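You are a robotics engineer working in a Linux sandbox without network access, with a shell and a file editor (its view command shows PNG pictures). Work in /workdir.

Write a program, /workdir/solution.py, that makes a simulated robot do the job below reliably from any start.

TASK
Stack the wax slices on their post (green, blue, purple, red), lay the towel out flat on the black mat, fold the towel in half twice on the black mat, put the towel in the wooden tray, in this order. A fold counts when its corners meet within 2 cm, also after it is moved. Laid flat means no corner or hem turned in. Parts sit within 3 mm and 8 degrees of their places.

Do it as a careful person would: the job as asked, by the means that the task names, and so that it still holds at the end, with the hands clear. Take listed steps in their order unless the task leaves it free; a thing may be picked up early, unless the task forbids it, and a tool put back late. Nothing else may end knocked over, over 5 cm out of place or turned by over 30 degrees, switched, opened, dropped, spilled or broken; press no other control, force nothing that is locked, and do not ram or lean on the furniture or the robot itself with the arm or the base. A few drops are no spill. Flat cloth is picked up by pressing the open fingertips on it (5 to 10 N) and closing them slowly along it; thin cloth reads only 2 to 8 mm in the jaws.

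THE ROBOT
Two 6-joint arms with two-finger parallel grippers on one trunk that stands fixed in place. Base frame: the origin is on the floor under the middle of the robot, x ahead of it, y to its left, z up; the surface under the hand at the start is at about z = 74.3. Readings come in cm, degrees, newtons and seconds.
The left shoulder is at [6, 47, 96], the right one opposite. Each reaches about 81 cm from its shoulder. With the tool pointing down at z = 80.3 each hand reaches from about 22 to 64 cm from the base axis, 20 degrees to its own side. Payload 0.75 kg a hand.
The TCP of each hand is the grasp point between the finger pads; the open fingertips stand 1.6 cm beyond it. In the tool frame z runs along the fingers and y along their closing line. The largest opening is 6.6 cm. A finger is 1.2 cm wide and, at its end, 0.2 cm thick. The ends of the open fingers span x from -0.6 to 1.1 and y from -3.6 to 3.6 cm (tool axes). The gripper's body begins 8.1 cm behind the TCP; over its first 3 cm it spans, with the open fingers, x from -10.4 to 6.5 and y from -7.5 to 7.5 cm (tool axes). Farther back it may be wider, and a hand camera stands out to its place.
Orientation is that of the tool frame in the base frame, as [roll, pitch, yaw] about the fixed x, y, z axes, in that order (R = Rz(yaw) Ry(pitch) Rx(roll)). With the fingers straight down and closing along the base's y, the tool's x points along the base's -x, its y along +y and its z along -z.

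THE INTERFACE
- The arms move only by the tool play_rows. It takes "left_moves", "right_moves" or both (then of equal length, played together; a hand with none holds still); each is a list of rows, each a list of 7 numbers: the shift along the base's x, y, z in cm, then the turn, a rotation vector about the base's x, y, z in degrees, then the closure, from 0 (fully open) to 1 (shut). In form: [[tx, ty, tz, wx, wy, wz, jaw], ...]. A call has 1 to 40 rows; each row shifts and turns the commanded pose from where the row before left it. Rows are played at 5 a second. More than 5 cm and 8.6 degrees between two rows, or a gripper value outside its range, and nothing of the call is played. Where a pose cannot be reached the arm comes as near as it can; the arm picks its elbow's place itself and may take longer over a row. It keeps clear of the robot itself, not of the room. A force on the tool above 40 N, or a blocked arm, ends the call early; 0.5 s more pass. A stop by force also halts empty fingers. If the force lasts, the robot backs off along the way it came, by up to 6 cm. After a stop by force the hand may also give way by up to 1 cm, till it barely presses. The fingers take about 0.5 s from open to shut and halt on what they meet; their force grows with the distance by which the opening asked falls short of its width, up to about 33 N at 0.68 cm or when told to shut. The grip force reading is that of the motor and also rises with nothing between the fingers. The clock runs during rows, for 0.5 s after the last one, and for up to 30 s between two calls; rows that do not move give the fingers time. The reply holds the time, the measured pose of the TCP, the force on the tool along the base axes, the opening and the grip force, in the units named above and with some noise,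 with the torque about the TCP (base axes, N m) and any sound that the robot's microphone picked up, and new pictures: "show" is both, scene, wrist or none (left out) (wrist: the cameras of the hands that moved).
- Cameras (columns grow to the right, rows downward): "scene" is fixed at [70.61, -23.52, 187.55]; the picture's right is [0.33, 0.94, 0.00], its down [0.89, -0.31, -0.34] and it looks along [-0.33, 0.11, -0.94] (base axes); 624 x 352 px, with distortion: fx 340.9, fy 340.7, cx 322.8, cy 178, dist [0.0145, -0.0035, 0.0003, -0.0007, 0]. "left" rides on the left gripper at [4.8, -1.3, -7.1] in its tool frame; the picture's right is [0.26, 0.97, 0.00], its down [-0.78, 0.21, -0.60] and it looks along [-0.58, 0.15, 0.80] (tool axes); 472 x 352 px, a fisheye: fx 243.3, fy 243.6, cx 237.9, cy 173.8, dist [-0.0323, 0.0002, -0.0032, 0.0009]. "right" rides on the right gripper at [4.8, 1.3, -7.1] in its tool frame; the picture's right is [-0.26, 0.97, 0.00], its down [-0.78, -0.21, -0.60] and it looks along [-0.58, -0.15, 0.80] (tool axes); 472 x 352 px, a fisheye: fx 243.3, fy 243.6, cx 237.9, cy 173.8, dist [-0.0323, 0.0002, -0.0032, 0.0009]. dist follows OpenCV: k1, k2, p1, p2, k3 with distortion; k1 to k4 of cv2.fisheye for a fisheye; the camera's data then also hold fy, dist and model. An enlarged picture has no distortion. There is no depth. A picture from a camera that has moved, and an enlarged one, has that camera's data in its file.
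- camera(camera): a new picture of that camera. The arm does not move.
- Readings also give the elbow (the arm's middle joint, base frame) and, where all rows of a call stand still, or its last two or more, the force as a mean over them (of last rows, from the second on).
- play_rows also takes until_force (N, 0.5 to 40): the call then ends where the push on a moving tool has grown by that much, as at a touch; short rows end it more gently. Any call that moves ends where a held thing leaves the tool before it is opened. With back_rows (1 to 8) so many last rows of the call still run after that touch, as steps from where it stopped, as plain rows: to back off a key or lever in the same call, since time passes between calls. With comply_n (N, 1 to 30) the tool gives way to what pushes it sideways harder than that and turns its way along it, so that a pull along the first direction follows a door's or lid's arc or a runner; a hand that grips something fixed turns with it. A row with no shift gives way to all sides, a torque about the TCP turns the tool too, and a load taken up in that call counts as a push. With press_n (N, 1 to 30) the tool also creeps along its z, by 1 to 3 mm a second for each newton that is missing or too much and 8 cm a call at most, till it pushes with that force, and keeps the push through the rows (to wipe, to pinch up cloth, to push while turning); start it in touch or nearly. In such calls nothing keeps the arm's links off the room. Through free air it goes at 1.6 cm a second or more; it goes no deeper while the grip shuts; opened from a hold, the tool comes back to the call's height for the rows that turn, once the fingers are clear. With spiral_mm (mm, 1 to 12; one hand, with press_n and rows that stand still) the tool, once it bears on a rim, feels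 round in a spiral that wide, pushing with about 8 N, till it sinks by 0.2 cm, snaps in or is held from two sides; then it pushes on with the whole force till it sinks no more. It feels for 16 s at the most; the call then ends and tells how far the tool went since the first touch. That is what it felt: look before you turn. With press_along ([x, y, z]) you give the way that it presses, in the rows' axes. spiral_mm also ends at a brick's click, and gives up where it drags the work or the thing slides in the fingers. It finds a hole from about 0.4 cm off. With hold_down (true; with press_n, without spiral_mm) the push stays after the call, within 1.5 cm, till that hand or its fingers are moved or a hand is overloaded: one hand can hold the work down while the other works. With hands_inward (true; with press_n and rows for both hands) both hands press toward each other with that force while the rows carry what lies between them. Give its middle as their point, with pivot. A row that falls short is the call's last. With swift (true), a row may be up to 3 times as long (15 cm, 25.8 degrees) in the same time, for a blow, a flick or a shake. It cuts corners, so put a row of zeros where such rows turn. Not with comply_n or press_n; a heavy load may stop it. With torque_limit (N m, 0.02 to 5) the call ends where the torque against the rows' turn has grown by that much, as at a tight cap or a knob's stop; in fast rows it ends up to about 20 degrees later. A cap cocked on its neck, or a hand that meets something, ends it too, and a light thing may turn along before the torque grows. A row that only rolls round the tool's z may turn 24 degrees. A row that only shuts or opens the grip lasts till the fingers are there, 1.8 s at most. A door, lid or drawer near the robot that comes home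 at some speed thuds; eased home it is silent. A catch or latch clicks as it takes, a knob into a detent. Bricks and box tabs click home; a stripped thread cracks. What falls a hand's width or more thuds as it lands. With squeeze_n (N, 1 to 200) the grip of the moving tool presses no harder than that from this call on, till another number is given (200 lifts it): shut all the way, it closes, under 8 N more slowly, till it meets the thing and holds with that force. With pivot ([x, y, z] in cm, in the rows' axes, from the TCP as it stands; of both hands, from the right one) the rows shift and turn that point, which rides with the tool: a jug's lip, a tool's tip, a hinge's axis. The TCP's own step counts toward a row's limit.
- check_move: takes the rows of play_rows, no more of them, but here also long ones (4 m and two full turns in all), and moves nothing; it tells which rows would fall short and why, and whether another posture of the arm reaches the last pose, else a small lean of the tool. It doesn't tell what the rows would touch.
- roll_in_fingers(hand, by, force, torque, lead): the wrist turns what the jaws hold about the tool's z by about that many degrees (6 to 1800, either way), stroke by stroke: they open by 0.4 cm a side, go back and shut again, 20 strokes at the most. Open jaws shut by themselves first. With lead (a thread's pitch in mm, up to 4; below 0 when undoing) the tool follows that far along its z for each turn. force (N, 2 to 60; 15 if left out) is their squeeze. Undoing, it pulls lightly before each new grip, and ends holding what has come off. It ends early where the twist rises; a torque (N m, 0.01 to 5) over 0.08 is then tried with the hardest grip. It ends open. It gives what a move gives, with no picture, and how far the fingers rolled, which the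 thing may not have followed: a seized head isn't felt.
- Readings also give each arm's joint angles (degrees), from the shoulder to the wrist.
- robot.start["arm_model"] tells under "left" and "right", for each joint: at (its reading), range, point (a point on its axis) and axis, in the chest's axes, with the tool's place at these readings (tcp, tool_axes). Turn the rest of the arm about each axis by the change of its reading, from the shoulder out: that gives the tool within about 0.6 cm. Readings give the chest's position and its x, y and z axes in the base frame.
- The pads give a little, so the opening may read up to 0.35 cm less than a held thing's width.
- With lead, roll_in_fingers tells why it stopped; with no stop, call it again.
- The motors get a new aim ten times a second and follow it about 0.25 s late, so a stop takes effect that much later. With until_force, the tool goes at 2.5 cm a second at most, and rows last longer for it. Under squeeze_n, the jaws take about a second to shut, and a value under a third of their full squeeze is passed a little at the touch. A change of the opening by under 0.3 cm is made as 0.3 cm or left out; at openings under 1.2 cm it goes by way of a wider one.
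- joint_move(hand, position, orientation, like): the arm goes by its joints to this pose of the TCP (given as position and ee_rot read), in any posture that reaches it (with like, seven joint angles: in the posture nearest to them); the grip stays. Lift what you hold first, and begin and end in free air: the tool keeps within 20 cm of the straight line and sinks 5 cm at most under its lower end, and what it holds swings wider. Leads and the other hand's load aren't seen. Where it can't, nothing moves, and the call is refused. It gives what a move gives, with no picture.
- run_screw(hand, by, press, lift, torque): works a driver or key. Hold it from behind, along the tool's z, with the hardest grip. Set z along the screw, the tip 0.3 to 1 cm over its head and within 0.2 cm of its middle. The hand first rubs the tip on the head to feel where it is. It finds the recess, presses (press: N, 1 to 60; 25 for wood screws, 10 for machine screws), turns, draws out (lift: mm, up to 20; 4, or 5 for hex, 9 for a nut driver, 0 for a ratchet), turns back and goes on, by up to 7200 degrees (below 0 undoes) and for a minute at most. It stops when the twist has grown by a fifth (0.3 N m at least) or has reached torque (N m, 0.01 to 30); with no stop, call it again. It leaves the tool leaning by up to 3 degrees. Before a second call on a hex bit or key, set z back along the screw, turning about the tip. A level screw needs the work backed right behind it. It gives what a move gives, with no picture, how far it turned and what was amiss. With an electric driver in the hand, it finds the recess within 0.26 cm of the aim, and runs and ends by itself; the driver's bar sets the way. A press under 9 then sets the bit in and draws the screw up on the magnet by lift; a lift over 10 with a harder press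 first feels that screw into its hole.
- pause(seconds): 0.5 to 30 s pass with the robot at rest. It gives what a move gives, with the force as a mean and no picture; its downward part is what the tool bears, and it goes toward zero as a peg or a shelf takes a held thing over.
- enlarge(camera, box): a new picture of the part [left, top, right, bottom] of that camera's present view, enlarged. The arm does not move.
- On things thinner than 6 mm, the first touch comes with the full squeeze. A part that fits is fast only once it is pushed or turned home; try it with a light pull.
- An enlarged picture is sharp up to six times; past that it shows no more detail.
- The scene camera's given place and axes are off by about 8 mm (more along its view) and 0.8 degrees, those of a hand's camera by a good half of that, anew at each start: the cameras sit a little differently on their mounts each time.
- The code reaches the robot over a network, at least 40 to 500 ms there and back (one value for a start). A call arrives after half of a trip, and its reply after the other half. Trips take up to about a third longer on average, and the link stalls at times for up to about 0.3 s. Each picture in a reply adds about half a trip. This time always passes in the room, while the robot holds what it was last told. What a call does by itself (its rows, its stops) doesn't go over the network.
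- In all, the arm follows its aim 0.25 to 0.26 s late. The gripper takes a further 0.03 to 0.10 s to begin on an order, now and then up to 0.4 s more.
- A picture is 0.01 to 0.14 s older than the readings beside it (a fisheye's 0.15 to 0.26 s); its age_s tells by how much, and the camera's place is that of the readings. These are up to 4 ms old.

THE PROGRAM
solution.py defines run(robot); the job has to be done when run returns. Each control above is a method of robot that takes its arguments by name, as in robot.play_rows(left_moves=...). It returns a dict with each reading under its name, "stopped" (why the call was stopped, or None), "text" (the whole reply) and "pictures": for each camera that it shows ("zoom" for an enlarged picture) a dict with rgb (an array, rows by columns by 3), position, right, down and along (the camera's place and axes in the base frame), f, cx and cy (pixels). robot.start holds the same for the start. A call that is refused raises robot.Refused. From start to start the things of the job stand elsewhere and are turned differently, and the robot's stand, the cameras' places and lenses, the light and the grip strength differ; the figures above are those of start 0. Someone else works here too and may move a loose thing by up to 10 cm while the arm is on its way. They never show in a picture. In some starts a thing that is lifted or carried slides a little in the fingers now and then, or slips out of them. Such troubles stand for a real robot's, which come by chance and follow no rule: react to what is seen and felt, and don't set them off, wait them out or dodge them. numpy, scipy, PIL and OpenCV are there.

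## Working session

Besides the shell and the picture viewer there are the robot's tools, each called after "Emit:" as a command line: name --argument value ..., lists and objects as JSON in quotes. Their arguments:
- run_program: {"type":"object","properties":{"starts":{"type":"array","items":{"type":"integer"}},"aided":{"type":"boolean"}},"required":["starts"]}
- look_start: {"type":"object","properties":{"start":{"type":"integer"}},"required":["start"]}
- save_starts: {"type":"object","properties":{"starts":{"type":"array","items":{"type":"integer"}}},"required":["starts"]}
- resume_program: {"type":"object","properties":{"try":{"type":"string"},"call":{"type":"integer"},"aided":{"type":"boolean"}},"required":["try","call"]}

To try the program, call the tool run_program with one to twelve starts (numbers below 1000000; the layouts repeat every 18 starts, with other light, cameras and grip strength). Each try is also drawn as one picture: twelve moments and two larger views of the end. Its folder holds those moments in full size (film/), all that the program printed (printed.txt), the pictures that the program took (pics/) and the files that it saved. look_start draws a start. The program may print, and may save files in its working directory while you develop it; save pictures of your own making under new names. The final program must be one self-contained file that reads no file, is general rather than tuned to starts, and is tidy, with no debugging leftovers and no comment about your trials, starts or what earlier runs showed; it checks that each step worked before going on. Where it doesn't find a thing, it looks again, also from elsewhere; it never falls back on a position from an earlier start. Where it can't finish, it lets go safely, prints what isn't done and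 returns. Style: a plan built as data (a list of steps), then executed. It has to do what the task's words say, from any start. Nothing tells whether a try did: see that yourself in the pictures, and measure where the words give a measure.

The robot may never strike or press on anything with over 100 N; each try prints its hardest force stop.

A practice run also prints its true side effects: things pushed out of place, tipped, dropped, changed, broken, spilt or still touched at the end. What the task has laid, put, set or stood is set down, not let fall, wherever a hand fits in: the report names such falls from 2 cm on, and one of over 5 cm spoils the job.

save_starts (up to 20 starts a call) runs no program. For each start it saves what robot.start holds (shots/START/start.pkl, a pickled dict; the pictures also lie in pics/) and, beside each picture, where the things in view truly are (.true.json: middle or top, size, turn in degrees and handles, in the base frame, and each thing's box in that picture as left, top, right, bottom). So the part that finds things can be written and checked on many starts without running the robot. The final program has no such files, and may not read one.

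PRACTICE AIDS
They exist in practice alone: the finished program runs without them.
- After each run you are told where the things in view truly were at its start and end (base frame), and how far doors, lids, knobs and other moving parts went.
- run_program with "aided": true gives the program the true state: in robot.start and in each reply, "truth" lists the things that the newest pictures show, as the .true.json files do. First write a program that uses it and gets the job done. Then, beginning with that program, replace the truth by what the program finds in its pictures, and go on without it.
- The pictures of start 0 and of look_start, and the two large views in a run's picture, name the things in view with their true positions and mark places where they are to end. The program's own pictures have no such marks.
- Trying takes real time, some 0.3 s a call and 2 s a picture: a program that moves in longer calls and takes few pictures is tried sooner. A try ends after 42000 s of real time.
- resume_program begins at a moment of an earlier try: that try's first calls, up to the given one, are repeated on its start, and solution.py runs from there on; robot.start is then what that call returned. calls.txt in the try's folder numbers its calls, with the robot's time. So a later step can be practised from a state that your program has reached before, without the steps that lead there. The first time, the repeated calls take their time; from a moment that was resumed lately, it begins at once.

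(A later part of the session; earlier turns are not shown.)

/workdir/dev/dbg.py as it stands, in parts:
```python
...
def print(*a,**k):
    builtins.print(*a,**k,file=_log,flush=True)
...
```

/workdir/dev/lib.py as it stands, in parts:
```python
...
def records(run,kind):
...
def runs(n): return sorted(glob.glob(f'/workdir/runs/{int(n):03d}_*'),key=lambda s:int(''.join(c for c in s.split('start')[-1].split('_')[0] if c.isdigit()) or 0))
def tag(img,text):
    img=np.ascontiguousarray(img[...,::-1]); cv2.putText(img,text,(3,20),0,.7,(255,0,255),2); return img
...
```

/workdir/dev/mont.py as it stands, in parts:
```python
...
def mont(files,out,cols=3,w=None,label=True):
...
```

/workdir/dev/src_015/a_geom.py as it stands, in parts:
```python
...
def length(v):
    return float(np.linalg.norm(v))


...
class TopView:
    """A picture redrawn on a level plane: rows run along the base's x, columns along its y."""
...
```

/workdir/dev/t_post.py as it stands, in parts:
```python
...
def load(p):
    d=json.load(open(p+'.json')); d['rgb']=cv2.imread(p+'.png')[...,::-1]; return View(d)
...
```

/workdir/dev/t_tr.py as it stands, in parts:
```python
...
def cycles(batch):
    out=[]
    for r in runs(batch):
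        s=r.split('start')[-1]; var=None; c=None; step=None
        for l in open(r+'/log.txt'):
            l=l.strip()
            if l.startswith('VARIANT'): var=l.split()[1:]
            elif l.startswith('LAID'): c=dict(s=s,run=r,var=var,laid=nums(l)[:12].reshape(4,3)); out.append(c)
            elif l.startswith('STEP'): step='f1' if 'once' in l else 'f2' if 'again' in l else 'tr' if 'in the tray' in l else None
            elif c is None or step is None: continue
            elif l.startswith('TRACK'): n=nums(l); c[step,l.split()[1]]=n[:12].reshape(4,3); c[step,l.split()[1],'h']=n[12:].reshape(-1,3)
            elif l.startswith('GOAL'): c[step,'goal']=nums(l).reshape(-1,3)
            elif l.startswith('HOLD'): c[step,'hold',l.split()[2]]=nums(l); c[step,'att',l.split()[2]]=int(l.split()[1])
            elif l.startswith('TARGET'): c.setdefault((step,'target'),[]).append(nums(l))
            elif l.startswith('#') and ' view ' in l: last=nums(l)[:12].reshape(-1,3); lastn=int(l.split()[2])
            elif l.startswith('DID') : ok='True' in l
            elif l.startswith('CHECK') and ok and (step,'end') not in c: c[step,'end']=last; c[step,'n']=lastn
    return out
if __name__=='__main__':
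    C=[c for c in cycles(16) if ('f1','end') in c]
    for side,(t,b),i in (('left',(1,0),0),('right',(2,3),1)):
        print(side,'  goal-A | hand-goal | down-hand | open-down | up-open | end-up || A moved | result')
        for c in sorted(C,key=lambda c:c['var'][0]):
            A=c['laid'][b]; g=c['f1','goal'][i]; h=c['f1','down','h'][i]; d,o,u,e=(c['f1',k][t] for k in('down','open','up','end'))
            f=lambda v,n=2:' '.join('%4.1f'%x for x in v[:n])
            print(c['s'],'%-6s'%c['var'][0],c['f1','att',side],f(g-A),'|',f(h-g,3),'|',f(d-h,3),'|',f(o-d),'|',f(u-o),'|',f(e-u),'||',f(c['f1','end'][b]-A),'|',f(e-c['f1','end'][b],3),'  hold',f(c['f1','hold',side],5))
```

```bash
cd /workdir/dev && python3 - <<'E'
s=open('t_tr.py').read()
s=s.replace("elif l.startswith('LAID')","elif l.startswith('ABCD'): abcd=[int(x) for x in l.split()[1:]]\n            elif l.startswith('LAID')").replace("c[step,'end']=last;","c[step,'end']=last[abcd];").replace("c=dict(s=s,","c=dict(s=s,abcd=abcd,")
s=s[:s.index("if __name__")]+'''if __name__=='__main__':
    C=[c for c in cycles(16) if ('f1','end') in c]
    f=lambda v,n=2:' '.join('%4.1f'%x for x in v[:n])
    for side,(t,b),i in (('left',(1,0),0),('right',(2,3),1)):
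        print(side,' seen-A | hand-A | down B-hand | B-A: down | open | up | end || A moved in release')
        for c in sorted(C,key=lambda c:c['var'][0]):
            h=c['f1','down','h'][i]; d,o,u,e=(c['f1',k] for k in('down','open','up','end')); T=c['f1','target'][i]
            print(c['s'],'%-6s'%c['var'][0],f(T[-2:]-d[b,:2]),len(T),'|',f(h-d[b],3),'|',f(d[t]-h,3),'|',f(d[t]-d[b]),'|',f(o[t]-o[b]),'|',f(e[t]-e[b],3),'||',f(e[b]-d[b]),'  hold',f(c['f1','hold',side],2), 'x %.0f y %.0f'%tuple(h[:2]))
'''
open('t_tr.py','w').write(s)
E
python3 -W ignore t_tr.py
```

```text
left  seen-A | hand-A | down B-hand | B-A: down | open | up | end || A moved in release
30 narrow  0.0 -0.0 4 |  1.5 -1.6  1.2 |  0.0  0.1 -0.3 |  1.5 -1.5 |  1.7 -1.9 |  0.3  0.3  0.6 ||  0.0  0.0   hold -2.0 -2.1 x 32 y 14
33 narrow  0.4 -0.2 4 |  1.7 -1.7  1.3 | -0.3  0.1 -0.2 |  1.4 -1.6 |  0.8 -0.5 |  0.7 -0.4  0.6 ||  0.0  0.0   hold -2.0 -1.9 x 33 y 14
36 narrow -0.0  0.0 4 |  1.2 -1.8  1.6 | -0.1 -0.4 -0.5 |  1.1 -2.2 |  1.5 -2.6 |  0.6 -0.1  0.8 ||  0.0  0.0   hold -1.9 -1.8 x 33 y 9
37 narrow  0.3 -0.9 4 |  2.0 -2.4  1.9 | -0.9  0.9  1.1 |  1.1 -1.5 |  1.5 -0.1 |  1.5 -0.1  0.7 || -0.1  0.0   hold -1.6 -2.3 x 38 y 13
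39 narrow  0.1  0.0 4 |  1.8 -1.9  2.0 | -0.7  0.3  1.1 |  1.1 -1.6 |  1.7 -0.3 |  1.7 -0.3  0.6 ||  0.0  0.0   hold -1.9 -2.3 x 32 y 6
40 narrow  0.3  0.3 4 |  2.5 -1.3  2.3 | -0.6 -0.4 -0.3 |  1.9 -1.7 |  2.4 -2.5 | -1.1 -0.8  0.5 ||  0.0  0.0   hold -1.8 -2.2 x 39 y 12
40 narrow  0.1  0.3 4 |  1.5 -1.6  2.2 | -1.0  0.1  1.0 |  0.5 -1.6 | -0.2 -0.5 | -2.0  0.5  0.0 ||  0.0  0.0   hold -2.1 -1.6 x 39 y 17
32 pin    -0.2 -0.2 4 |  1.3 -1.8  1.1 | -1.2  0.1  1.4 |  0.1 -1.7 | -0.7 -0.2 | -0.7 -0.1  0.5 || -0.7 -1.4   hold -2.5 -1.8 x 32 y 15
33 pin     0.2 -0.3 4 |  1.7 -1.9  1.3 | -1.2  0.1  1.3 |  0.5 -1.8 |  0.1  0.6 |  0.1  0.4  0.5 || -1.3 -1.6   hold -2.1 -2.1 x 32 y 15
34 pin     0.3 -0.4 4 |  1.9 -2.3  1.8 | -0.3  0.3 -0.1 |  1.6 -2.0 |  1.4  0.8 |  1.4  0.8  0.9 || -0.5 -0.8   hold -1.9 -2.2 x 32 y 2
35 pin     0.0 -0.6 4 |  1.5 -2.5  1.8 | -0.9  0.1 -0.1 |  0.6 -2.4 |  0.4 -1.1 |  0.4 -1.1  0.6 || -0.2  0.3   hold -1.6 -2.2 x 32 y 6
35 pin     0.1 -0.6 4 |  1.8 -2.6  2.1 | -0.9  0.8  1.0 |  0.9 -1.8 |  0.1 -1.3 |  0.8  1.2  0.1 || -2.0 -2.3   hold -2.0 -2.2 x 32 y 6
35 pin     0.1 -0.7 4 |  1.7 -2.3  1.8 | -0.0  0.6 -0.5 |  1.7 -1.7 |  1.6 -0.6 |  1.6 -0.4  0.7 || -2.0  2.0   hold -1.8 -2.2 x 32 y 6
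36 pin    -0.8  0.7 2 |  1.1 -0.6  1.8 | -0.3 -0.3 -0.0 |  0.8 -0.9 |  0.6  0.0 |  0.6  0.1  0.7 || -0.5 -1.0   hold -1.9 -1.6 x 31 y 10
37 pin     0.4 -0.9 4 |  2.1 -2.7  1.5 | -0.3  1.4  0.3 |  1.8 -1.3 |  1.7 -1.0 |  1.6  0.4  0.5 || -0.9 -0.3   hold -1.9 -2.2 x 37 y 12
38 pin     0.5 -0.9 4 |  1.9 -2.7  1.7 | -1.0  1.4  1.4 |  0.8 -1.3 | -1.0  1.0 | -1.0  1.0  0.0 || -0.2 -2.0   hold -1.7 -2.2 x 36 y 8
38 pin     0.4 -0.9 4 |  2.2 -2.7  1.1 | -0.9  1.1  0.8 |  1.3 -1.6 |  1.9 -0.5 |  1.8 -0.3 -0.1 || -1.9  1.3   hold -1.4 -2.5 x 37 y 7
39 pin     0.2  0.0 4 |  1.9 -1.2  1.6 | -1.1 -0.6  0.5 |  0.8 -1.9 |  1.1  0.7 |  1.1  0.8  0.7 || -0.8 -1.8   hold -1.8 -1.9 x 31 y 5
40 pin     0.3  0.2 4 |  2.1 -1.6  1.6 | -1.0 -0.0  1.3 |  1.1 -1.6 |  0.9  0.2 |  1.0  0.2  0.5 || -0.5 -1.5   hold -1.6 -2.6 x 36 y 13
34 still   0.3 -0.4 4 |  2.0 -2.4  2.3 | -0.4  0.1 -0.1 |  1.6 -2.3 |  1.2 -0.3 |  1.2 -0.3  0.6 ||  0.0  0.0   hold -1.6 -2.4 x 31 y 2
41 still   0.1  0.4 4 |  2.0 -1.7  2.4 | -1.2 -0.4  1.0 |  0.8 -2.1 |  0.1  0.2 |  0.1  0.2  0.5 || -0.5 -1.3   hold -2.1 -2.2 x 37 y 10
30 wide   -0.2 -0.0 4 |  1.2 -1.8  1.4 | -0.3 -0.0  0.3 |  0.9 -1.8 |  0.1 -0.8 |  0.1 -0.8  1.3 ||  0.0  0.0   hold -1.9 -2.1 x 31 y 15
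31 wide    0.5  0.0 4 |  2.2 -1.1  1.2 | -1.3 -0.4  0.5 |  0.9 -1.5 |  0.7  0.1 |  0.7  0.1  0.6 || -0.3  0.3   hold -1.8 -2.0 x 33 y 15
33 wide    0.4 -0.2 4 |  1.7 -2.0  1.6 | -0.5  0.0  0.0 |  1.2 -2.0 |  0.1 -0.6 |  0.1 -0.6  0.6 ||  0.0  0.0   hold -2.2 -1.8 x 36 y 16
34 wide    0.4 -0.4 4 |  2.2 -2.4  2.3 | -0.4  0.2 -0.1 |  1.8 -2.2 |  1.5 -0.1 |  1.5 -0.1  0.6 ||  0.0  0.0   hold -1.6 -2.3 x 31 y 2
36 wide   -1.0  0.5 2 |  1.0 -1.1  1.6 | -0.3  0.3  0.5 |  0.7 -0.8 |  0.3  0.1 |  0.3  0.1  0.6 ||  0.0  0.0   hold -1.9 -2.0 x 31 y 10
37 wide    0.5 -0.9 4 |  2.6 -2.1  0.9 | -0.9  0.6  0.0 |  1.7 -1.5 |  1.5 -0.7 |  1.4 -0.6  0.2 || -0.8  0.4   hold -1.9 -2.2 x 38 y 13
38 wide    0.2 -0.8 4 |  1.7 -2.6  1.2 | -0.6  1.0  0.3 |  1.1 -1.6 |  1.3 -1.1 |  1.3 -1.1  0.4 || -0.2  0.3   hold -1.9 -2.1 x 36 y 9
39 wide    0.1  0.0 4 |  1.9 -1.2  2.1 | -0.3 -0.3 -0.1 |  1.6 -1.5 |  3.0  1.0 |  3.0  1.0  0.6 ||  0.0  0.0   hold -1.8 -1.9 x 32 y 6
40 wide    0.3  0.4 4 |  1.8 -1.1  1.5 | -1.2 -0.8  0.2 |  0.6 -1.9 |  0.3 -0.4 |  0.3 -0.4  0.7 ||  0.0  0.0   hold -2.0 -2.0 x 37 y 14
right  seen-A | hand-A | down B-hand | B-A: down | open | up | end || A moved in release
30 narrow  0.0  0.5 4 |  2.1  3.5  1.2 | -1.0 -0.7  1.4 |  1.1  2.8 |  0.5  2.2 | -0.9  2.2  1.0 ||  0.0  0.0   hold -2.4  1.7 x 32 y -17
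33 narrow  0.6  0.1 4 |  2.7  3.1  1.3 | -1.6  0.2  1.4 |  1.1  3.3 |  0.2  2.4 | -0.4  1.7  0.5 ||  0.0  0.0   hold -2.8  1.5 x 32 y -17
36 narrow  0.4  0.3 4 |  2.5  3.7  1.6 | -1.1 -0.3  1.4 |  1.4  3.4 |  0.4  2.7 | -0.4  2.1  0.5 ||  0.0  0.0   hold -2.6  2.0 x 32 y -21
37 narrow -0.3 -0.0 4 |  1.3  3.3  0.5 | -0.4  0.4  0.4 |  0.9  3.7 | -0.1  2.7 | -0.2  2.2 -0.2 || -0.1  0.0   hold -2.1  1.9 x 38 y -17
39 narrow  0.1  0.3 4 |  2.2  2.9  1.4 | -0.5  0.1  1.0 |  1.7  3.0 |  0.7  2.1 |  0.1  1.6  0.6 ||  0.0  0.0   hold -1.9  2.1 x 32 y -25
40 narrow  0.3  0.8 4 |  1.4  4.1  1.6 |  0.1 -1.6  1.2 |  1.5  2.5 |  0.6  1.5 | -0.8  0.0  0.5 || -0.1  0.0   hold -1.7  2.0 x 39 y -18
40 narrow  0.6  0.8 4 |  2.5  3.8  1.5 | -1.0 -0.4  0.1 |  1.5  3.4 |  0.9  2.4 |  0.0  1.6  1.0 ||  0.0 -0.1   hold -1.7  2.4 x 38 y -13
32 pin     0.3  0.1 4 |  2.1  3.2  1.3 | -1.8  0.3  0.9 |  0.3  3.5 | -0.7  2.0 | -0.5  1.9  0.8 || -1.6 -1.2   hold -2.0  2.2 x 31 y -16
33 pin     0.7  0.2 4 |  2.9  2.8  1.3 | -1.6  0.1  1.6 |  1.3  2.9 | -0.3  1.9 | -0.2  1.7  0.6 || -1.8 -1.3   hold -2.3  2.0 x 32 y -17
34 pin    -0.1 -0.4 4 |  1.6  2.8  1.3 | -0.6  0.3  1.5 |  1.0  3.1 | -0.6  2.7 | -0.6  2.3  0.4 || -0.5 -0.6   hold -2.2  1.9 x 32 y -29
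35 pin     0.3  0.2 4 |  2.1  3.3  1.1 | -0.9  0.0  1.3 |  1.2  3.3 | -0.8  1.5 | -0.9  1.2  0.5 ||  0.0  0.0   hold -1.8  2.4 x 33 y -24
35 pin     0.4 -0.1 4 |  2.8  2.8  1.0 | -1.1  0.1  0.7 |  1.7  2.9 |  0.7  2.2 |  0.5  1.7  0.3 || -2.2 -1.0   hold -2.5  2.1 x 32 y -25
35 pin     0.3  0.1 4 |  2.3  3.2  1.2 | -1.0 -0.1  1.4 |  1.3  3.1 | -0.2  1.1 | -0.3  1.1  0.7 || -0.8  2.4   hold -2.7  1.6 x 32 y -25
36 pin     0.2  0.4 4 |  1.8  3.6  1.3 | -0.6 -0.7  0.2 |  1.2  2.9 |  0.9  2.6 |  0.7  2.2  1.3 || -0.8 -0.9   hold -1.9  2.1 x 32 y -21
37 pin     0.1 -0.1 4 |  1.7  3.3  1.7 |  0.0  0.1  0.2 |  1.7  3.4 |  0.6  2.6 |  0.6  2.2  1.5 || -0.4 -0.2   hold -2.0  2.2 x 37 y -18
38 pin    -0.2 -0.2 4 |  1.2  2.8  1.0 |  0.6 -0.2  0.3 |  1.8  2.6 | -1.5  3.3 | -1.3  3.0  0.0 || -1.7 -2.0   hold -1.8  2.2 x 36 y -22
38 pin    -0.2 -0.2 4 |  1.8  2.9  1.2 |  0.0  0.5  0.1 |  1.8  3.4 |  0.5  1.7 |  0.6  1.7  0.1 || -0.8  1.3   hold -2.2  2.0 x 38 y -23
39 pin    -0.1  0.4 4 |  1.5  3.7  1.2 | -0.3  0.1  0.7 |  1.2  3.8 |  0.3  2.3 |  0.2  2.3  0.9 || -1.1 -1.7   hold -2.5  1.8 x 34 y -26
40 pin     0.6  0.7 4 |  2.3  4.1  2.0 | -0.1 -1.0  0.2 |  2.2  3.1 |  1.6  4.3 |  1.5  2.5  0.6 || -0.9 -1.4   hold -2.1  2.0 x 39 y -17
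34 still  -0.3 -0.4 4 |  1.5  3.1  0.9 | -0.5  0.3  1.3 |  1.0  3.4 | -1.0  2.1 | -1.0  2.1  0.2 || -0.1  0.0   hold -2.2  2.1 x 31 y -29
41 still   0.6  0.9 4 |  2.8  4.1  1.4 | -1.3 -0.6  0.9 |  1.5  3.5 |  0.5  2.4 |  0.6  2.2  0.6 || -1.5 -1.4   hold -2.2  2.4 x 37 y -20
30 wide    0.1  0.4 4 |  2.4  3.0  0.7 | -1.2  0.1  0.7 |  1.2  3.1 |  0.2  1.0 |  0.2  1.0  0.8 ||  0.0 -0.1   hold -2.3  2.0 x 33 y -17
31 wide    0.4  0.5 4 |  2.1  3.7  1.4 | -1.1 -0.5  0.5 |  1.0  3.2 |  0.1  2.2 |  0.1  2.2  0.9 ||  0.0  0.0   hold -2.2  1.9 x 31 y -16
33 wide    0.5  0.1 4 |  2.4  3.0  1.3 | -1.2 -0.1  1.0 |  1.2  2.9 |  0.3  1.8 |  0.3  1.8  0.9 ||  0.0  0.0   hold -2.2  1.9 x 32 y -15
34 wide   -0.3 -0.4 4 |  1.4  2.8  1.2 | -0.1 -0.0  1.0 |  1.3  2.8 | -0.2  1.8 | -0.2  1.8  0.7 ||  0.0  0.0   hold -2.3  1.7 x 31 y -28
36 wide    0.3  0.4 4 |  2.0  4.0  1.3 | -0.7 -0.8  0.5 |  1.3  3.2 |  0.0  2.2 |  0.0  2.2  1.4 ||  0.0  0.0   hold -2.5  2.0 x 33 y -21
37 wide    0.1 -0.2 4 |  1.6  3.2  1.5 |  0.0 -0.4  1.1 |  1.6  2.8 |  0.9  1.3 |  0.9  1.3  0.8 || -0.2  0.4   hold -2.1  2.4 x 37 y -17
38 wide   -0.1 -0.1 4 |  1.2  2.9  1.4 |  0.4 -0.0  0.5 |  1.6  2.9 |  0.9  1.7 |  0.9  1.7  0.7 ||  0.0  0.0   hold -2.1  2.1 x 37 y -22
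39 wide   -0.0  0.4 4 |  1.6  3.4  1.3 | -0.1 -0.3  1.0 |  1.5  3.1 |  0.1  2.0 |  0.1  2.0  1.0 ||  0.0  0.0   hold -1.7  2.3 x 32 y -25
40 wide    0.6  0.7 4 |  2.5  3.8  1.7 | -0.6 -0.5  0.1 |  1.9  3.3 | -0.6  1.4 | -0.6  1.4  0.6 ||  0.0  0.0   hold -1.8  2.3 x 39 y -17
```

```bash
cd /workdir/dev && cat mont.py; cat > t_z.py <<'E'
from t_tr import *
out=[]
C=cycles(16)
for r in runs(16):
    V={v['n']:v for v in records(r,'view')}
    for c in C:
        if c['run']!=r: continue
        for st in('f1','f2','tr'):
            if (st,'n') not in c: continue
            n=c[st,'n']; z=[V[k]['view'] for k in range(n+1,n+(3 if st=='f1' else 2)) if k in V and V[k]['by'][0]=='check']
            out.append(dict(s=c['s'],var=c['var'],st=st,true=c[st,'end'],whole=V[n]['view'],zooms=z))
pickle.dump(out,open('z16.pkl','wb')); print(len(out),[z.rgb.shape for z in out[0]['zooms']])
E
python3 -W ignore t_z.py; cat > t_z2.py <<'E'
from lib import *
D=pickle.load(open('z16.pkl','rb')); T=[]
for d in [d for d in D if d['st']==sys.argv[1] and d['zooms']][int(sys.argv[2]):int(sys.argv[3])]:
    v=d['zooms'][0]; A=d['true'][0]; top=TopView(v,A[:2]-4,A[:2]+4,75.5,0.025); im=np.uint8(top.rgb).copy()
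    for n,p in zip('ABCD',d['true']):
        q=v.position+(p-v.position)*(75.5-v.position[2])/(p[2]-v.position[2]); u=((q[:2]-top.low)/top.cell)[::-1].astype(int)
        cv2.circle(im,tuple(map(int,u)),2,(0,0,255),-1); cv2.putText(im,n,tuple(map(int,u+[3,-3])),0,.4,(0,0,255),1)
    T.append(tag(im,d['s']+' %.1f'%max(length((p-q)[:2]) for p in d['true'] for q in d['true'])))
while len(T)%5: T.append(T[0]*0)
cv2.imwrite('m.png',np.vstack([np.hstack(T[i:i+5]) for i in range(0,len(T),5)]))
E
python3 -W ignore t_z2.py tr 0 20
```

```text
import sys,cv2,numpy as np,glob,os
def mont(files,out,cols=3,w=None,label=True):
    ims=[cv2.imread(f) if isinstance(f,str) else f for f in files]
    if w: ims=[cv2.resize(i,(w,int(i.shape[0]*w/i.shape[1])),interpolation=cv2.INTER_AREA) for i in ims]
    H=max(i.shape[0] for i in ims);W=max(i.shape[1] for i in ims)
    rows=(len(ims)+cols-1)//cols
    m=np.zeros((rows*H,min(cols,len(ims))*W,3),np.uint8)
    for k,i in enumerate(ims):
        i=i.copy()
        if label and isinstance(files[k],str): cv2.putText(i,os.path.basename(files[k])[:-4],(3,13),0,.45,(255,0,255),1)
        m[k//cols*H:k//cols*H+i.shape[0],k%cols*W:k%cols*W+i.shape[1]]=i
    cv2.imwrite(out,m)
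if __name__=='__main__':
    mont(sys.argv[3:],'/workdir/dev/m.png',int(sys.argv[1]),int(sys.argv[2]) or None)
77 [(350, 624, 3), (350, 624, 3)]Traceback (most recent call last):
  File "/workdir/dev/t_z2.py", line 10, in <module>
    cv2.imwrite('m.png',np.vstack([np.hstack(T[i:i+5]) for i in range(0,len(T),5)]))
                        ~~~~~~~~~^^^^^^^^^^^^^^^^^^^^^^^^^^^^^^^^^^^^^^^^^^^^^^^^^^
    return _nx.concatenate(arrs, 0, dtype=dtype, casting=casting)
           ~~~~~~~~~~~~~~~^^^^^^^^^^^^^^^^^^^^^^^^^^^^^^^^^^^^^^^
ValueError: all the input array dimensions except for the concatenation axis must match exactly, but along dimension 1, the array at index 0 has size 1601 and the array at index 1 has size 1600
```

View /workdir/dev/m.png

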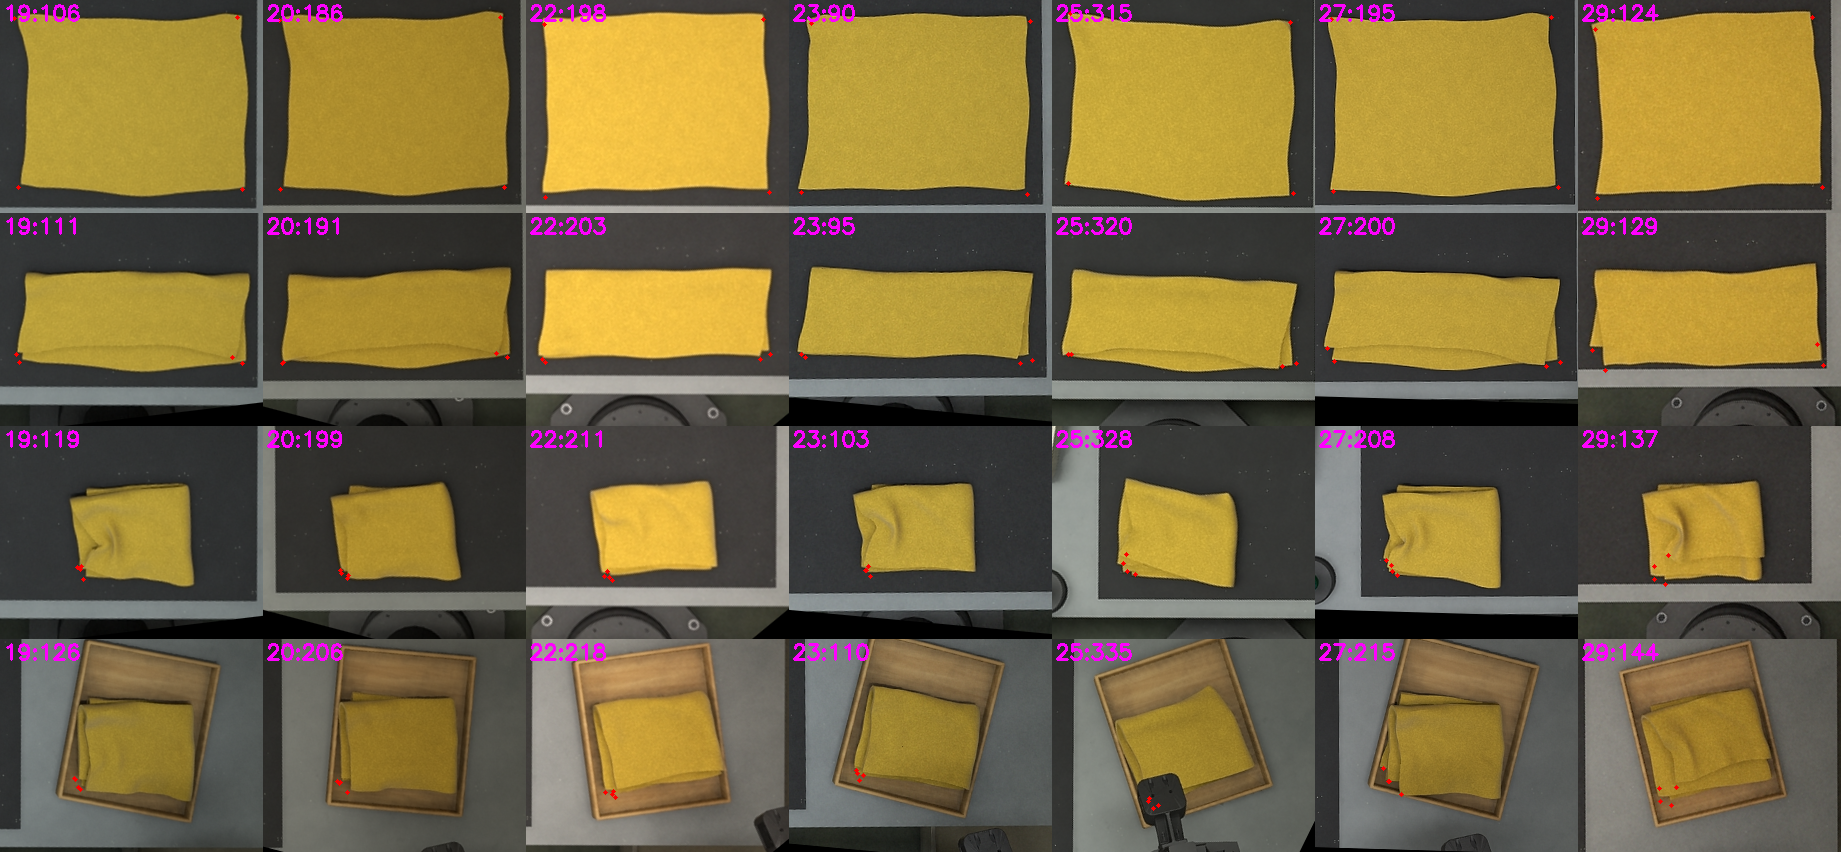

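```bash
cd /workdir/dev && sed -i 's/^while len.*//; s/^cv2.imwrite.*/mont(T,"m.png",5)/' t_z2.py && python3 -W ignore t_z2.py tr 0 20
```

```text
(no output)
```

View /workdir/dev/m.png

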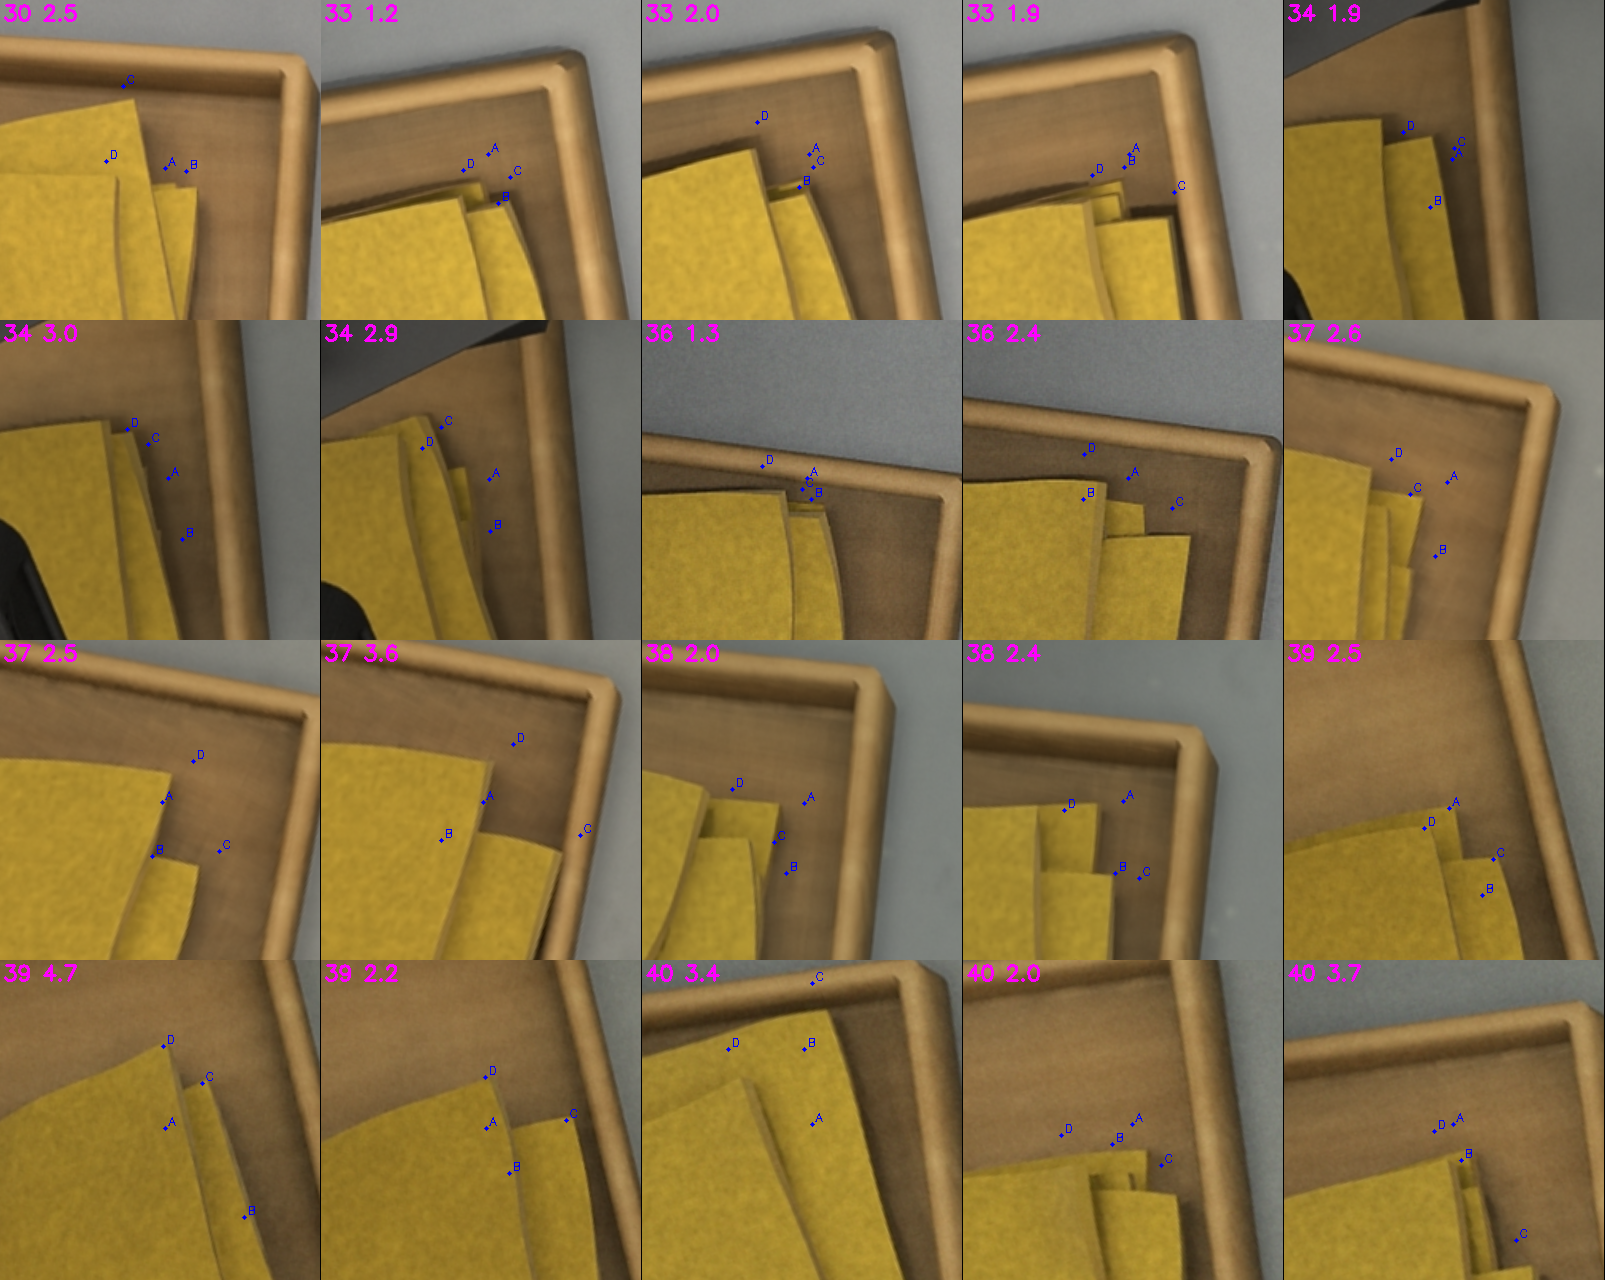

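```bash
cd /workdir/dev && cat > t_tr2.py <<'E'
from t_tr import *
C=[c for c in cycles(16) if ('f2','end') in c]
f=lambda v,n=2:' '.join('%4.1f'%x for x in v[:n])
print('          C-D f1 | picked | hand-A | down D-A, C-A | end D-A, C-A | A moved, B moved || tray: picked dD dC dB| dragged dD dC dB| end dD dC dB')
for c in sorted(C,key=lambda c:(c['var'][1],c['var'][3])):
    e1=c['f1','end']; p,d,o,u,e=(c['f2',k] for k in('picked','down','open','up','end')); h=c['f2','down','h'][0]
    print(c['s'],'%-6s'%c['var'][1],c['var'][3],f(e1[2]-e1[3]),'|',f(h-d[0],3),'|',f(d[3]-d[0]),',',f(d[2]-d[0]),'|',f(e[3]-e[0],3),',',f(e[2]-e[0]),'|',f(e[0]-d[0]),',',f(e[1]-d[1]))
for c in sorted(C,key=lambda c:(c['var'][1],c['var'][3])):
    if ('tr','end') not in c: continue
    e=c['f2','end']; e=e-e[0]
    print(c['s'],'%-6s'%c['var'][1],c['var'][3],*['| '+', '.join(f(q[i]-q[0]-e[i]) for i in(3,2,1)) for q in (c['tr',k] for k in('picked','dragged','end'))])
E
python3 -W ignore t_tr2.py; cat > t_z3.py <<'E'
from lib import *
D=pickle.load(open('z16.pkl','rb')); T=[]
for d in sorted([d for d in D if d['st']=='f2'],key=lambda d:(d['var'][1],d['var'][3])):
    v=d['whole']; A=d['true'][0]; top=TopView(v,A[:2]-[4,22],A[:2]+[18,4],75.5,0.085); im=np.uint8(top.rgb)[::-1,::-1].copy()
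    T.append(tag(im,' '.join([d['s'],*d['var'][1:]])))
mont(T,'m.png',6)
E
python3 -W ignore t_z3.py
```

```text
          C-D f1 | picked | hand-A | down D-A, C-A | end D-A, C-A | A moved, B moved || tray: picked dD dC dB| dragged dD dC dB| end dD dC dB
30 narrow 4.2 -0.9  2.2 |  4.4 -0.4  2.5 |  0.6 -0.5 , -1.7  0.3 |  0.8 -0.3  1.8 , -1.7  0.4 |  0.0 -0.1 , -0.1  0.0
34 narrow 4.2 -0.2  1.8 |  4.5 -1.3  2.0 |  0.5 -2.0 ,  0.1 -0.8 |  0.0  0.5  1.2 ,  0.0  1.5 |  0.0  0.0 ,  0.0  0.0
36 narrow 4.2  0.0  2.2 |  4.4 -0.1  2.1 |  1.0 -1.8 ,  0.3 -0.9 |  0.4  0.7  2.2 ,  0.6  1.7 |  0.0  0.0 ,  0.0  0.0
40 narrow 4.2  1.5  2.5 |  4.8  0.2  2.2 |  0.5 -0.3 ,  2.6  0.7 |  0.5  0.1  1.5 ,  2.7  1.0 |  0.0  0.0 ,  0.0 -0.1
35 narrow 7.0 -0.9  1.2 |  7.8 -1.4  2.5 |  1.6 -0.6 ,  0.5  0.4 |  0.7 -0.6  1.7 ,  0.1  0.3 |  0.0  0.0 ,  0.0 -0.1
35 narrow 7.0  0.5  1.7 |  8.3 -0.1  2.5 |  1.4  1.0 ,  2.5  1.9 |  1.6  0.8  1.4 ,  2.8  1.7 |  0.0  0.0 ,  0.0  0.0
35 narrow 7.0 -0.3  1.1 |  7.5 -1.8  2.2 |  0.7 -2.6 ,  0.5 -0.9 |  2.0 -2.2  1.9 ,  0.1 -0.2 |  0.0  0.0 ,  0.0  0.0
34 pin    4.2 -1.0  2.1 |  4.6 -1.0  2.4 |  0.1 -0.7 , -1.3 -0.5 | -0.3  0.2  1.5 , -1.3  0.6 | -0.1 -0.1 , -0.1 -0.1
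38 pin    4.2 -1.3  3.0 |  3.4 -1.2  2.4 |  1.2 -2.0 , -2.7 -0.3 | -1.7  0.9  2.2 , -2.5  2.0 |  0.0  0.0 , -0.2 -0.2
38 pin    4.2  0.6  1.7 |  4.9 -1.7  1.8 |  0.9 -2.8 ,  0.9 -1.1 |  0.4 -1.8  1.1 ,  1.0 -0.4 |  0.0  0.0 , -0.2 -0.2
39 pin    4.2  0.1  2.0 |  4.5  0.6  2.5 |  0.6  0.5 ,  0.5  1.4 |  0.4  2.6  0.8 ,  0.0  2.2 |  0.0 -0.3 ,  0.0 -0.1
40 pin    4.2  0.0  1.6 |  2.9 -0.5  2.7 | -0.7 -1.2 , -3.3  0.8 | -0.9  0.0  2.5 , -3.2  1.5 |  0.0  0.0 ,  0.0  0.2
33 pin    7.0  0.3  1.8 |  7.4 -1.9  2.2 |  0.4  0.3 ,  0.6  0.3 |  0.0  1.2  1.7 ,  0.5  1.2 |  0.0  0.0 ,  0.2  0.6
37 pin    7.0  0.9  1.3 |  7.2 -0.7  1.9 |  1.4  0.2 ,  1.6  1.0 |  0.6  1.5  1.3 ,  1.1  1.8 |  0.0  0.0 ,  0.0  0.3
33 still  4.2 -0.2  1.7 |  5.0 -0.6  2.3 |  0.5 -1.0 ,  0.2 -0.5 | -0.2  0.7  2.1 ,  0.2  2.1 |  0.0  0.0 ,  0.0  0.0
40 still  4.2 -0.6  1.4 |  5.0 -0.2  2.7 |  3.1 -3.1 ,  0.6  0.6 |  0.6 -0.3  3.0 ,  0.2  0.9 |  0.0  0.0 , -0.1  0.0
36 still  7.0 -0.4  2.1 |  7.1 -0.8  2.3 |  1.8 -0.1 ,  0.7  0.4 |  0.7  0.3  2.1 ,  0.4  0.8 |  0.0  0.0 ,  0.1  0.1
37 still  7.0  0.6  2.2 |  7.5 -0.6  2.0 |  0.9 -0.5 ,  1.4  2.4 | -0.5  1.5  1.8 ,  0.5  2.8 |  0.0  0.0 ,  0.0  0.0
39 still  7.0  0.2  2.3 |  7.3  1.0  2.3 |  0.6  1.2 ,  1.1  2.3 | -0.2  1.1  2.2 ,  0.5  2.4 |  0.0  0.0 , -0.1  0.0
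33 wide   4.2 -0.4  1.7 |  4.8 -0.8  2.4 |  1.3 -1.4 , -0.2 -1.1 |  0.3  1.0  2.2 ,  0.2  1.8 |  0.0  0.0 ,  0.0 -0.1
34 wide   7.0 -0.6  2.3 |  7.5 -0.5  2.4 |  0.4  0.0 , -0.4  0.4 | -0.6  1.8  1.7 , -0.9  1.4 |  0.0  0.0 ,  0.1  0.1
37 wide   7.0 -0.2  2.2 |  7.5 -1.4  2.4 |  0.4 -0.5 ,  1.0  0.0 | -0.1 -0.7  1.1 ,  0.4 -0.2 |  0.0  0.0 , -0.1  0.0
38 wide   7.0  0.9  1.7 |  7.4 -1.8  2.0 |  4.3 -5.5 ,  1.2  0.1 |  0.9  0.0  1.6 ,  1.1  0.1 |  0.0  0.0 ,  0.0  0.0
39 wide   7.0  0.1  1.6 |  7.0 -1.5  2.2 |  0.8 -1.0 ,  1.0  0.1 |  0.7 -0.4  1.7 ,  0.7  0.4 |  0.0  0.0 ,  0.0  0.0
30 narrow 4.2 |  0.0 -0.4, -0.1 -0.6,  0.0 -0.1 | -0.5 -0.9, -0.1 -1.3, -0.3 -0.5 | -0.4 -0.8, -0.1 -1.3, -0.4 -0.5
34 narrow 4.2 | -0.4 -0.6, -0.2 -0.6,  0.0 -0.1 | -0.6 -1.4, -0.3 -1.3, -0.1 -0.2 | -0.7 -1.3, -0.3 -1.2, -0.2 -0.2
36 narrow 4.2 | -0.2 -0.5,  0.1  0.2,  0.0  0.0 | -1.1 -1.3,  0.1 -0.4, -0.1 -0.7 | -1.1 -1.4,  0.1 -0.4, -0.1 -0.7
40 narrow 4.2 |  0.1  0.0,  0.0  0.0,  0.0  0.0 |  0.0 -0.2,  0.3  1.0, -0.1 -0.1 | -0.1 -0.1,  0.4  1.0, -0.1 -0.1
35 narrow 7.0 |  0.0  0.1,  0.0  0.0,  0.0  0.0 | -0.6  0.3,  0.3  0.6,  0.3  0.4 | -0.6  0.3,  0.3  0.6,  0.3  0.4
35 narrow 7.0 | -0.1 -0.1,  0.0  0.0,  0.0  0.0 | -0.9 -1.4, -0.6 -0.5,  0.0 -0.8 | -0.9 -1.4, -0.6 -0.5,  0.0 -0.8
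35 narrow 7.0 |  0.1 -0.3,  0.2 -0.1,  0.1 -0.1 |  0.2 -0.3,  0.2 -0.5, -0.1  0.3 |  0.2 -0.4,  0.2 -0.6, -0.1  0.3
34 pin    4.2 |  0.0  0.0,  0.0  0.0,  0.0  0.0 | -0.4 -1.6,  0.1 -1.6, -0.0  0.3 | -0.5 -1.5,  0.0 -1.6, -0.0  0.2
38 pin    4.2 |  0.0  0.0,  0.0  0.0,  0.0  0.0 |  0.1  0.5,  1.0  0.9,  0.0  0.3 |  0.1  0.5,  1.1  0.9,  0.1  0.3
39 pin    4.2 | -0.3 -0.2,  0.0  0.0,  0.0 -0.1 | -2.1 -2.6, -0.9 -1.2, -1.1  0.3 | -2.2 -2.5, -1.0 -1.2, -1.1  0.2
40 pin    4.2 | -0.6 -0.5, -0.1  0.0,  0.0  0.0 | -0.6 -1.4, -0.2 -1.4,  0.1 -0.7 | -0.6 -1.3, -0.2 -1.2,  0.1 -0.6
33 pin    7.0 | -0.2 -0.1,  0.0  0.0,  0.0  0.0 | -1.0 -2.3, -0.3 -0.9, -0.2 -0.5 | -1.1 -2.1, -0.4 -0.8, -0.3 -0.5
37 pin    7.0 | -0.1  0.1,  0.1  0.1,  0.0  0.0 | -1.5 -0.6,  0.3 -0.3, -0.2 -0.5 | -1.5 -0.6,  0.2 -0.3, -0.2 -0.5
33 still  4.2 | -0.1 -0.2,  0.0  0.0,  0.0  0.0 |  0.3 -1.1,  0.5 -0.6,  0.2 -0.1 |  0.3 -1.1,  0.5 -0.7,  0.2 -0.1
40 still  4.2 |  0.2 -0.3,  0.6  0.0,  0.0  0.0 |  0.2 -0.4,  1.1  0.2,  0.1  0.0 |  0.1 -0.5,  1.0  0.2,  0.1  0.0
36 still  7.0 | -0.2  0.0,  0.1  0.0, -0.1  0.0 | -1.1 -1.0, -0.2 -0.6, -0.5 -0.6 | -1.1 -1.0, -0.2 -0.6, -0.6 -0.6
37 still  7.0 | -0.1  0.0,  0.0  0.0,  0.0  0.0 | -0.6 -0.5,  0.5 -0.1, -0.4 -0.3 | -0.7 -0.5,  0.5 -0.2, -0.4 -0.4
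39 still  7.0 | -0.1  0.1, -0.1  0.0,  0.0  0.0 | -0.5 -0.7, -0.6 -0.2, -0.1  0.2 | -0.4 -0.7, -0.4 -0.2,  0.0  0.1
33 wide   4.2 |  0.0 -0.1,  0.1 -0.1,  0.0  0.0 | -0.3 -1.1,  0.1 -0.8,  0.0  0.1 | -0.3 -1.1,  0.1 -0.9,  0.0 -0.0
34 wide   7.0 |  0.0 -0.4,  0.0 -0.2,  0.0  0.0 | -0.6 -2.4, -0.0 -1.6,  0.0 -0.5 | -0.7 -2.3,  0.0 -1.5,  0.0 -0.5
37 wide   7.0 | -0.2 -0.4, -0.1 -0.3,  0.0  0.0 | -0.5 -0.6, -0.1 -0.6,  0.2 -0.1 | -0.4 -0.6,  0.0 -0.6,  0.3 -0.1
38 wide   7.0 | -0.5 -0.9,  0.0 -0.5,  0.0  0.1 | -0.7 -1.6,  0.1 -0.7,  0.2  0.1 | -0.8 -1.5,  0.1 -0.7,  0.2  0.1
39 wide   7.0 | -0.2  0.0,  0.1  0.1,  0.0  0.0 |  0.3  0.1,  0.8  0.9,  0.5  1.2 |  0.3  0.1,  0.9  0.9,  0.6  1.1
```

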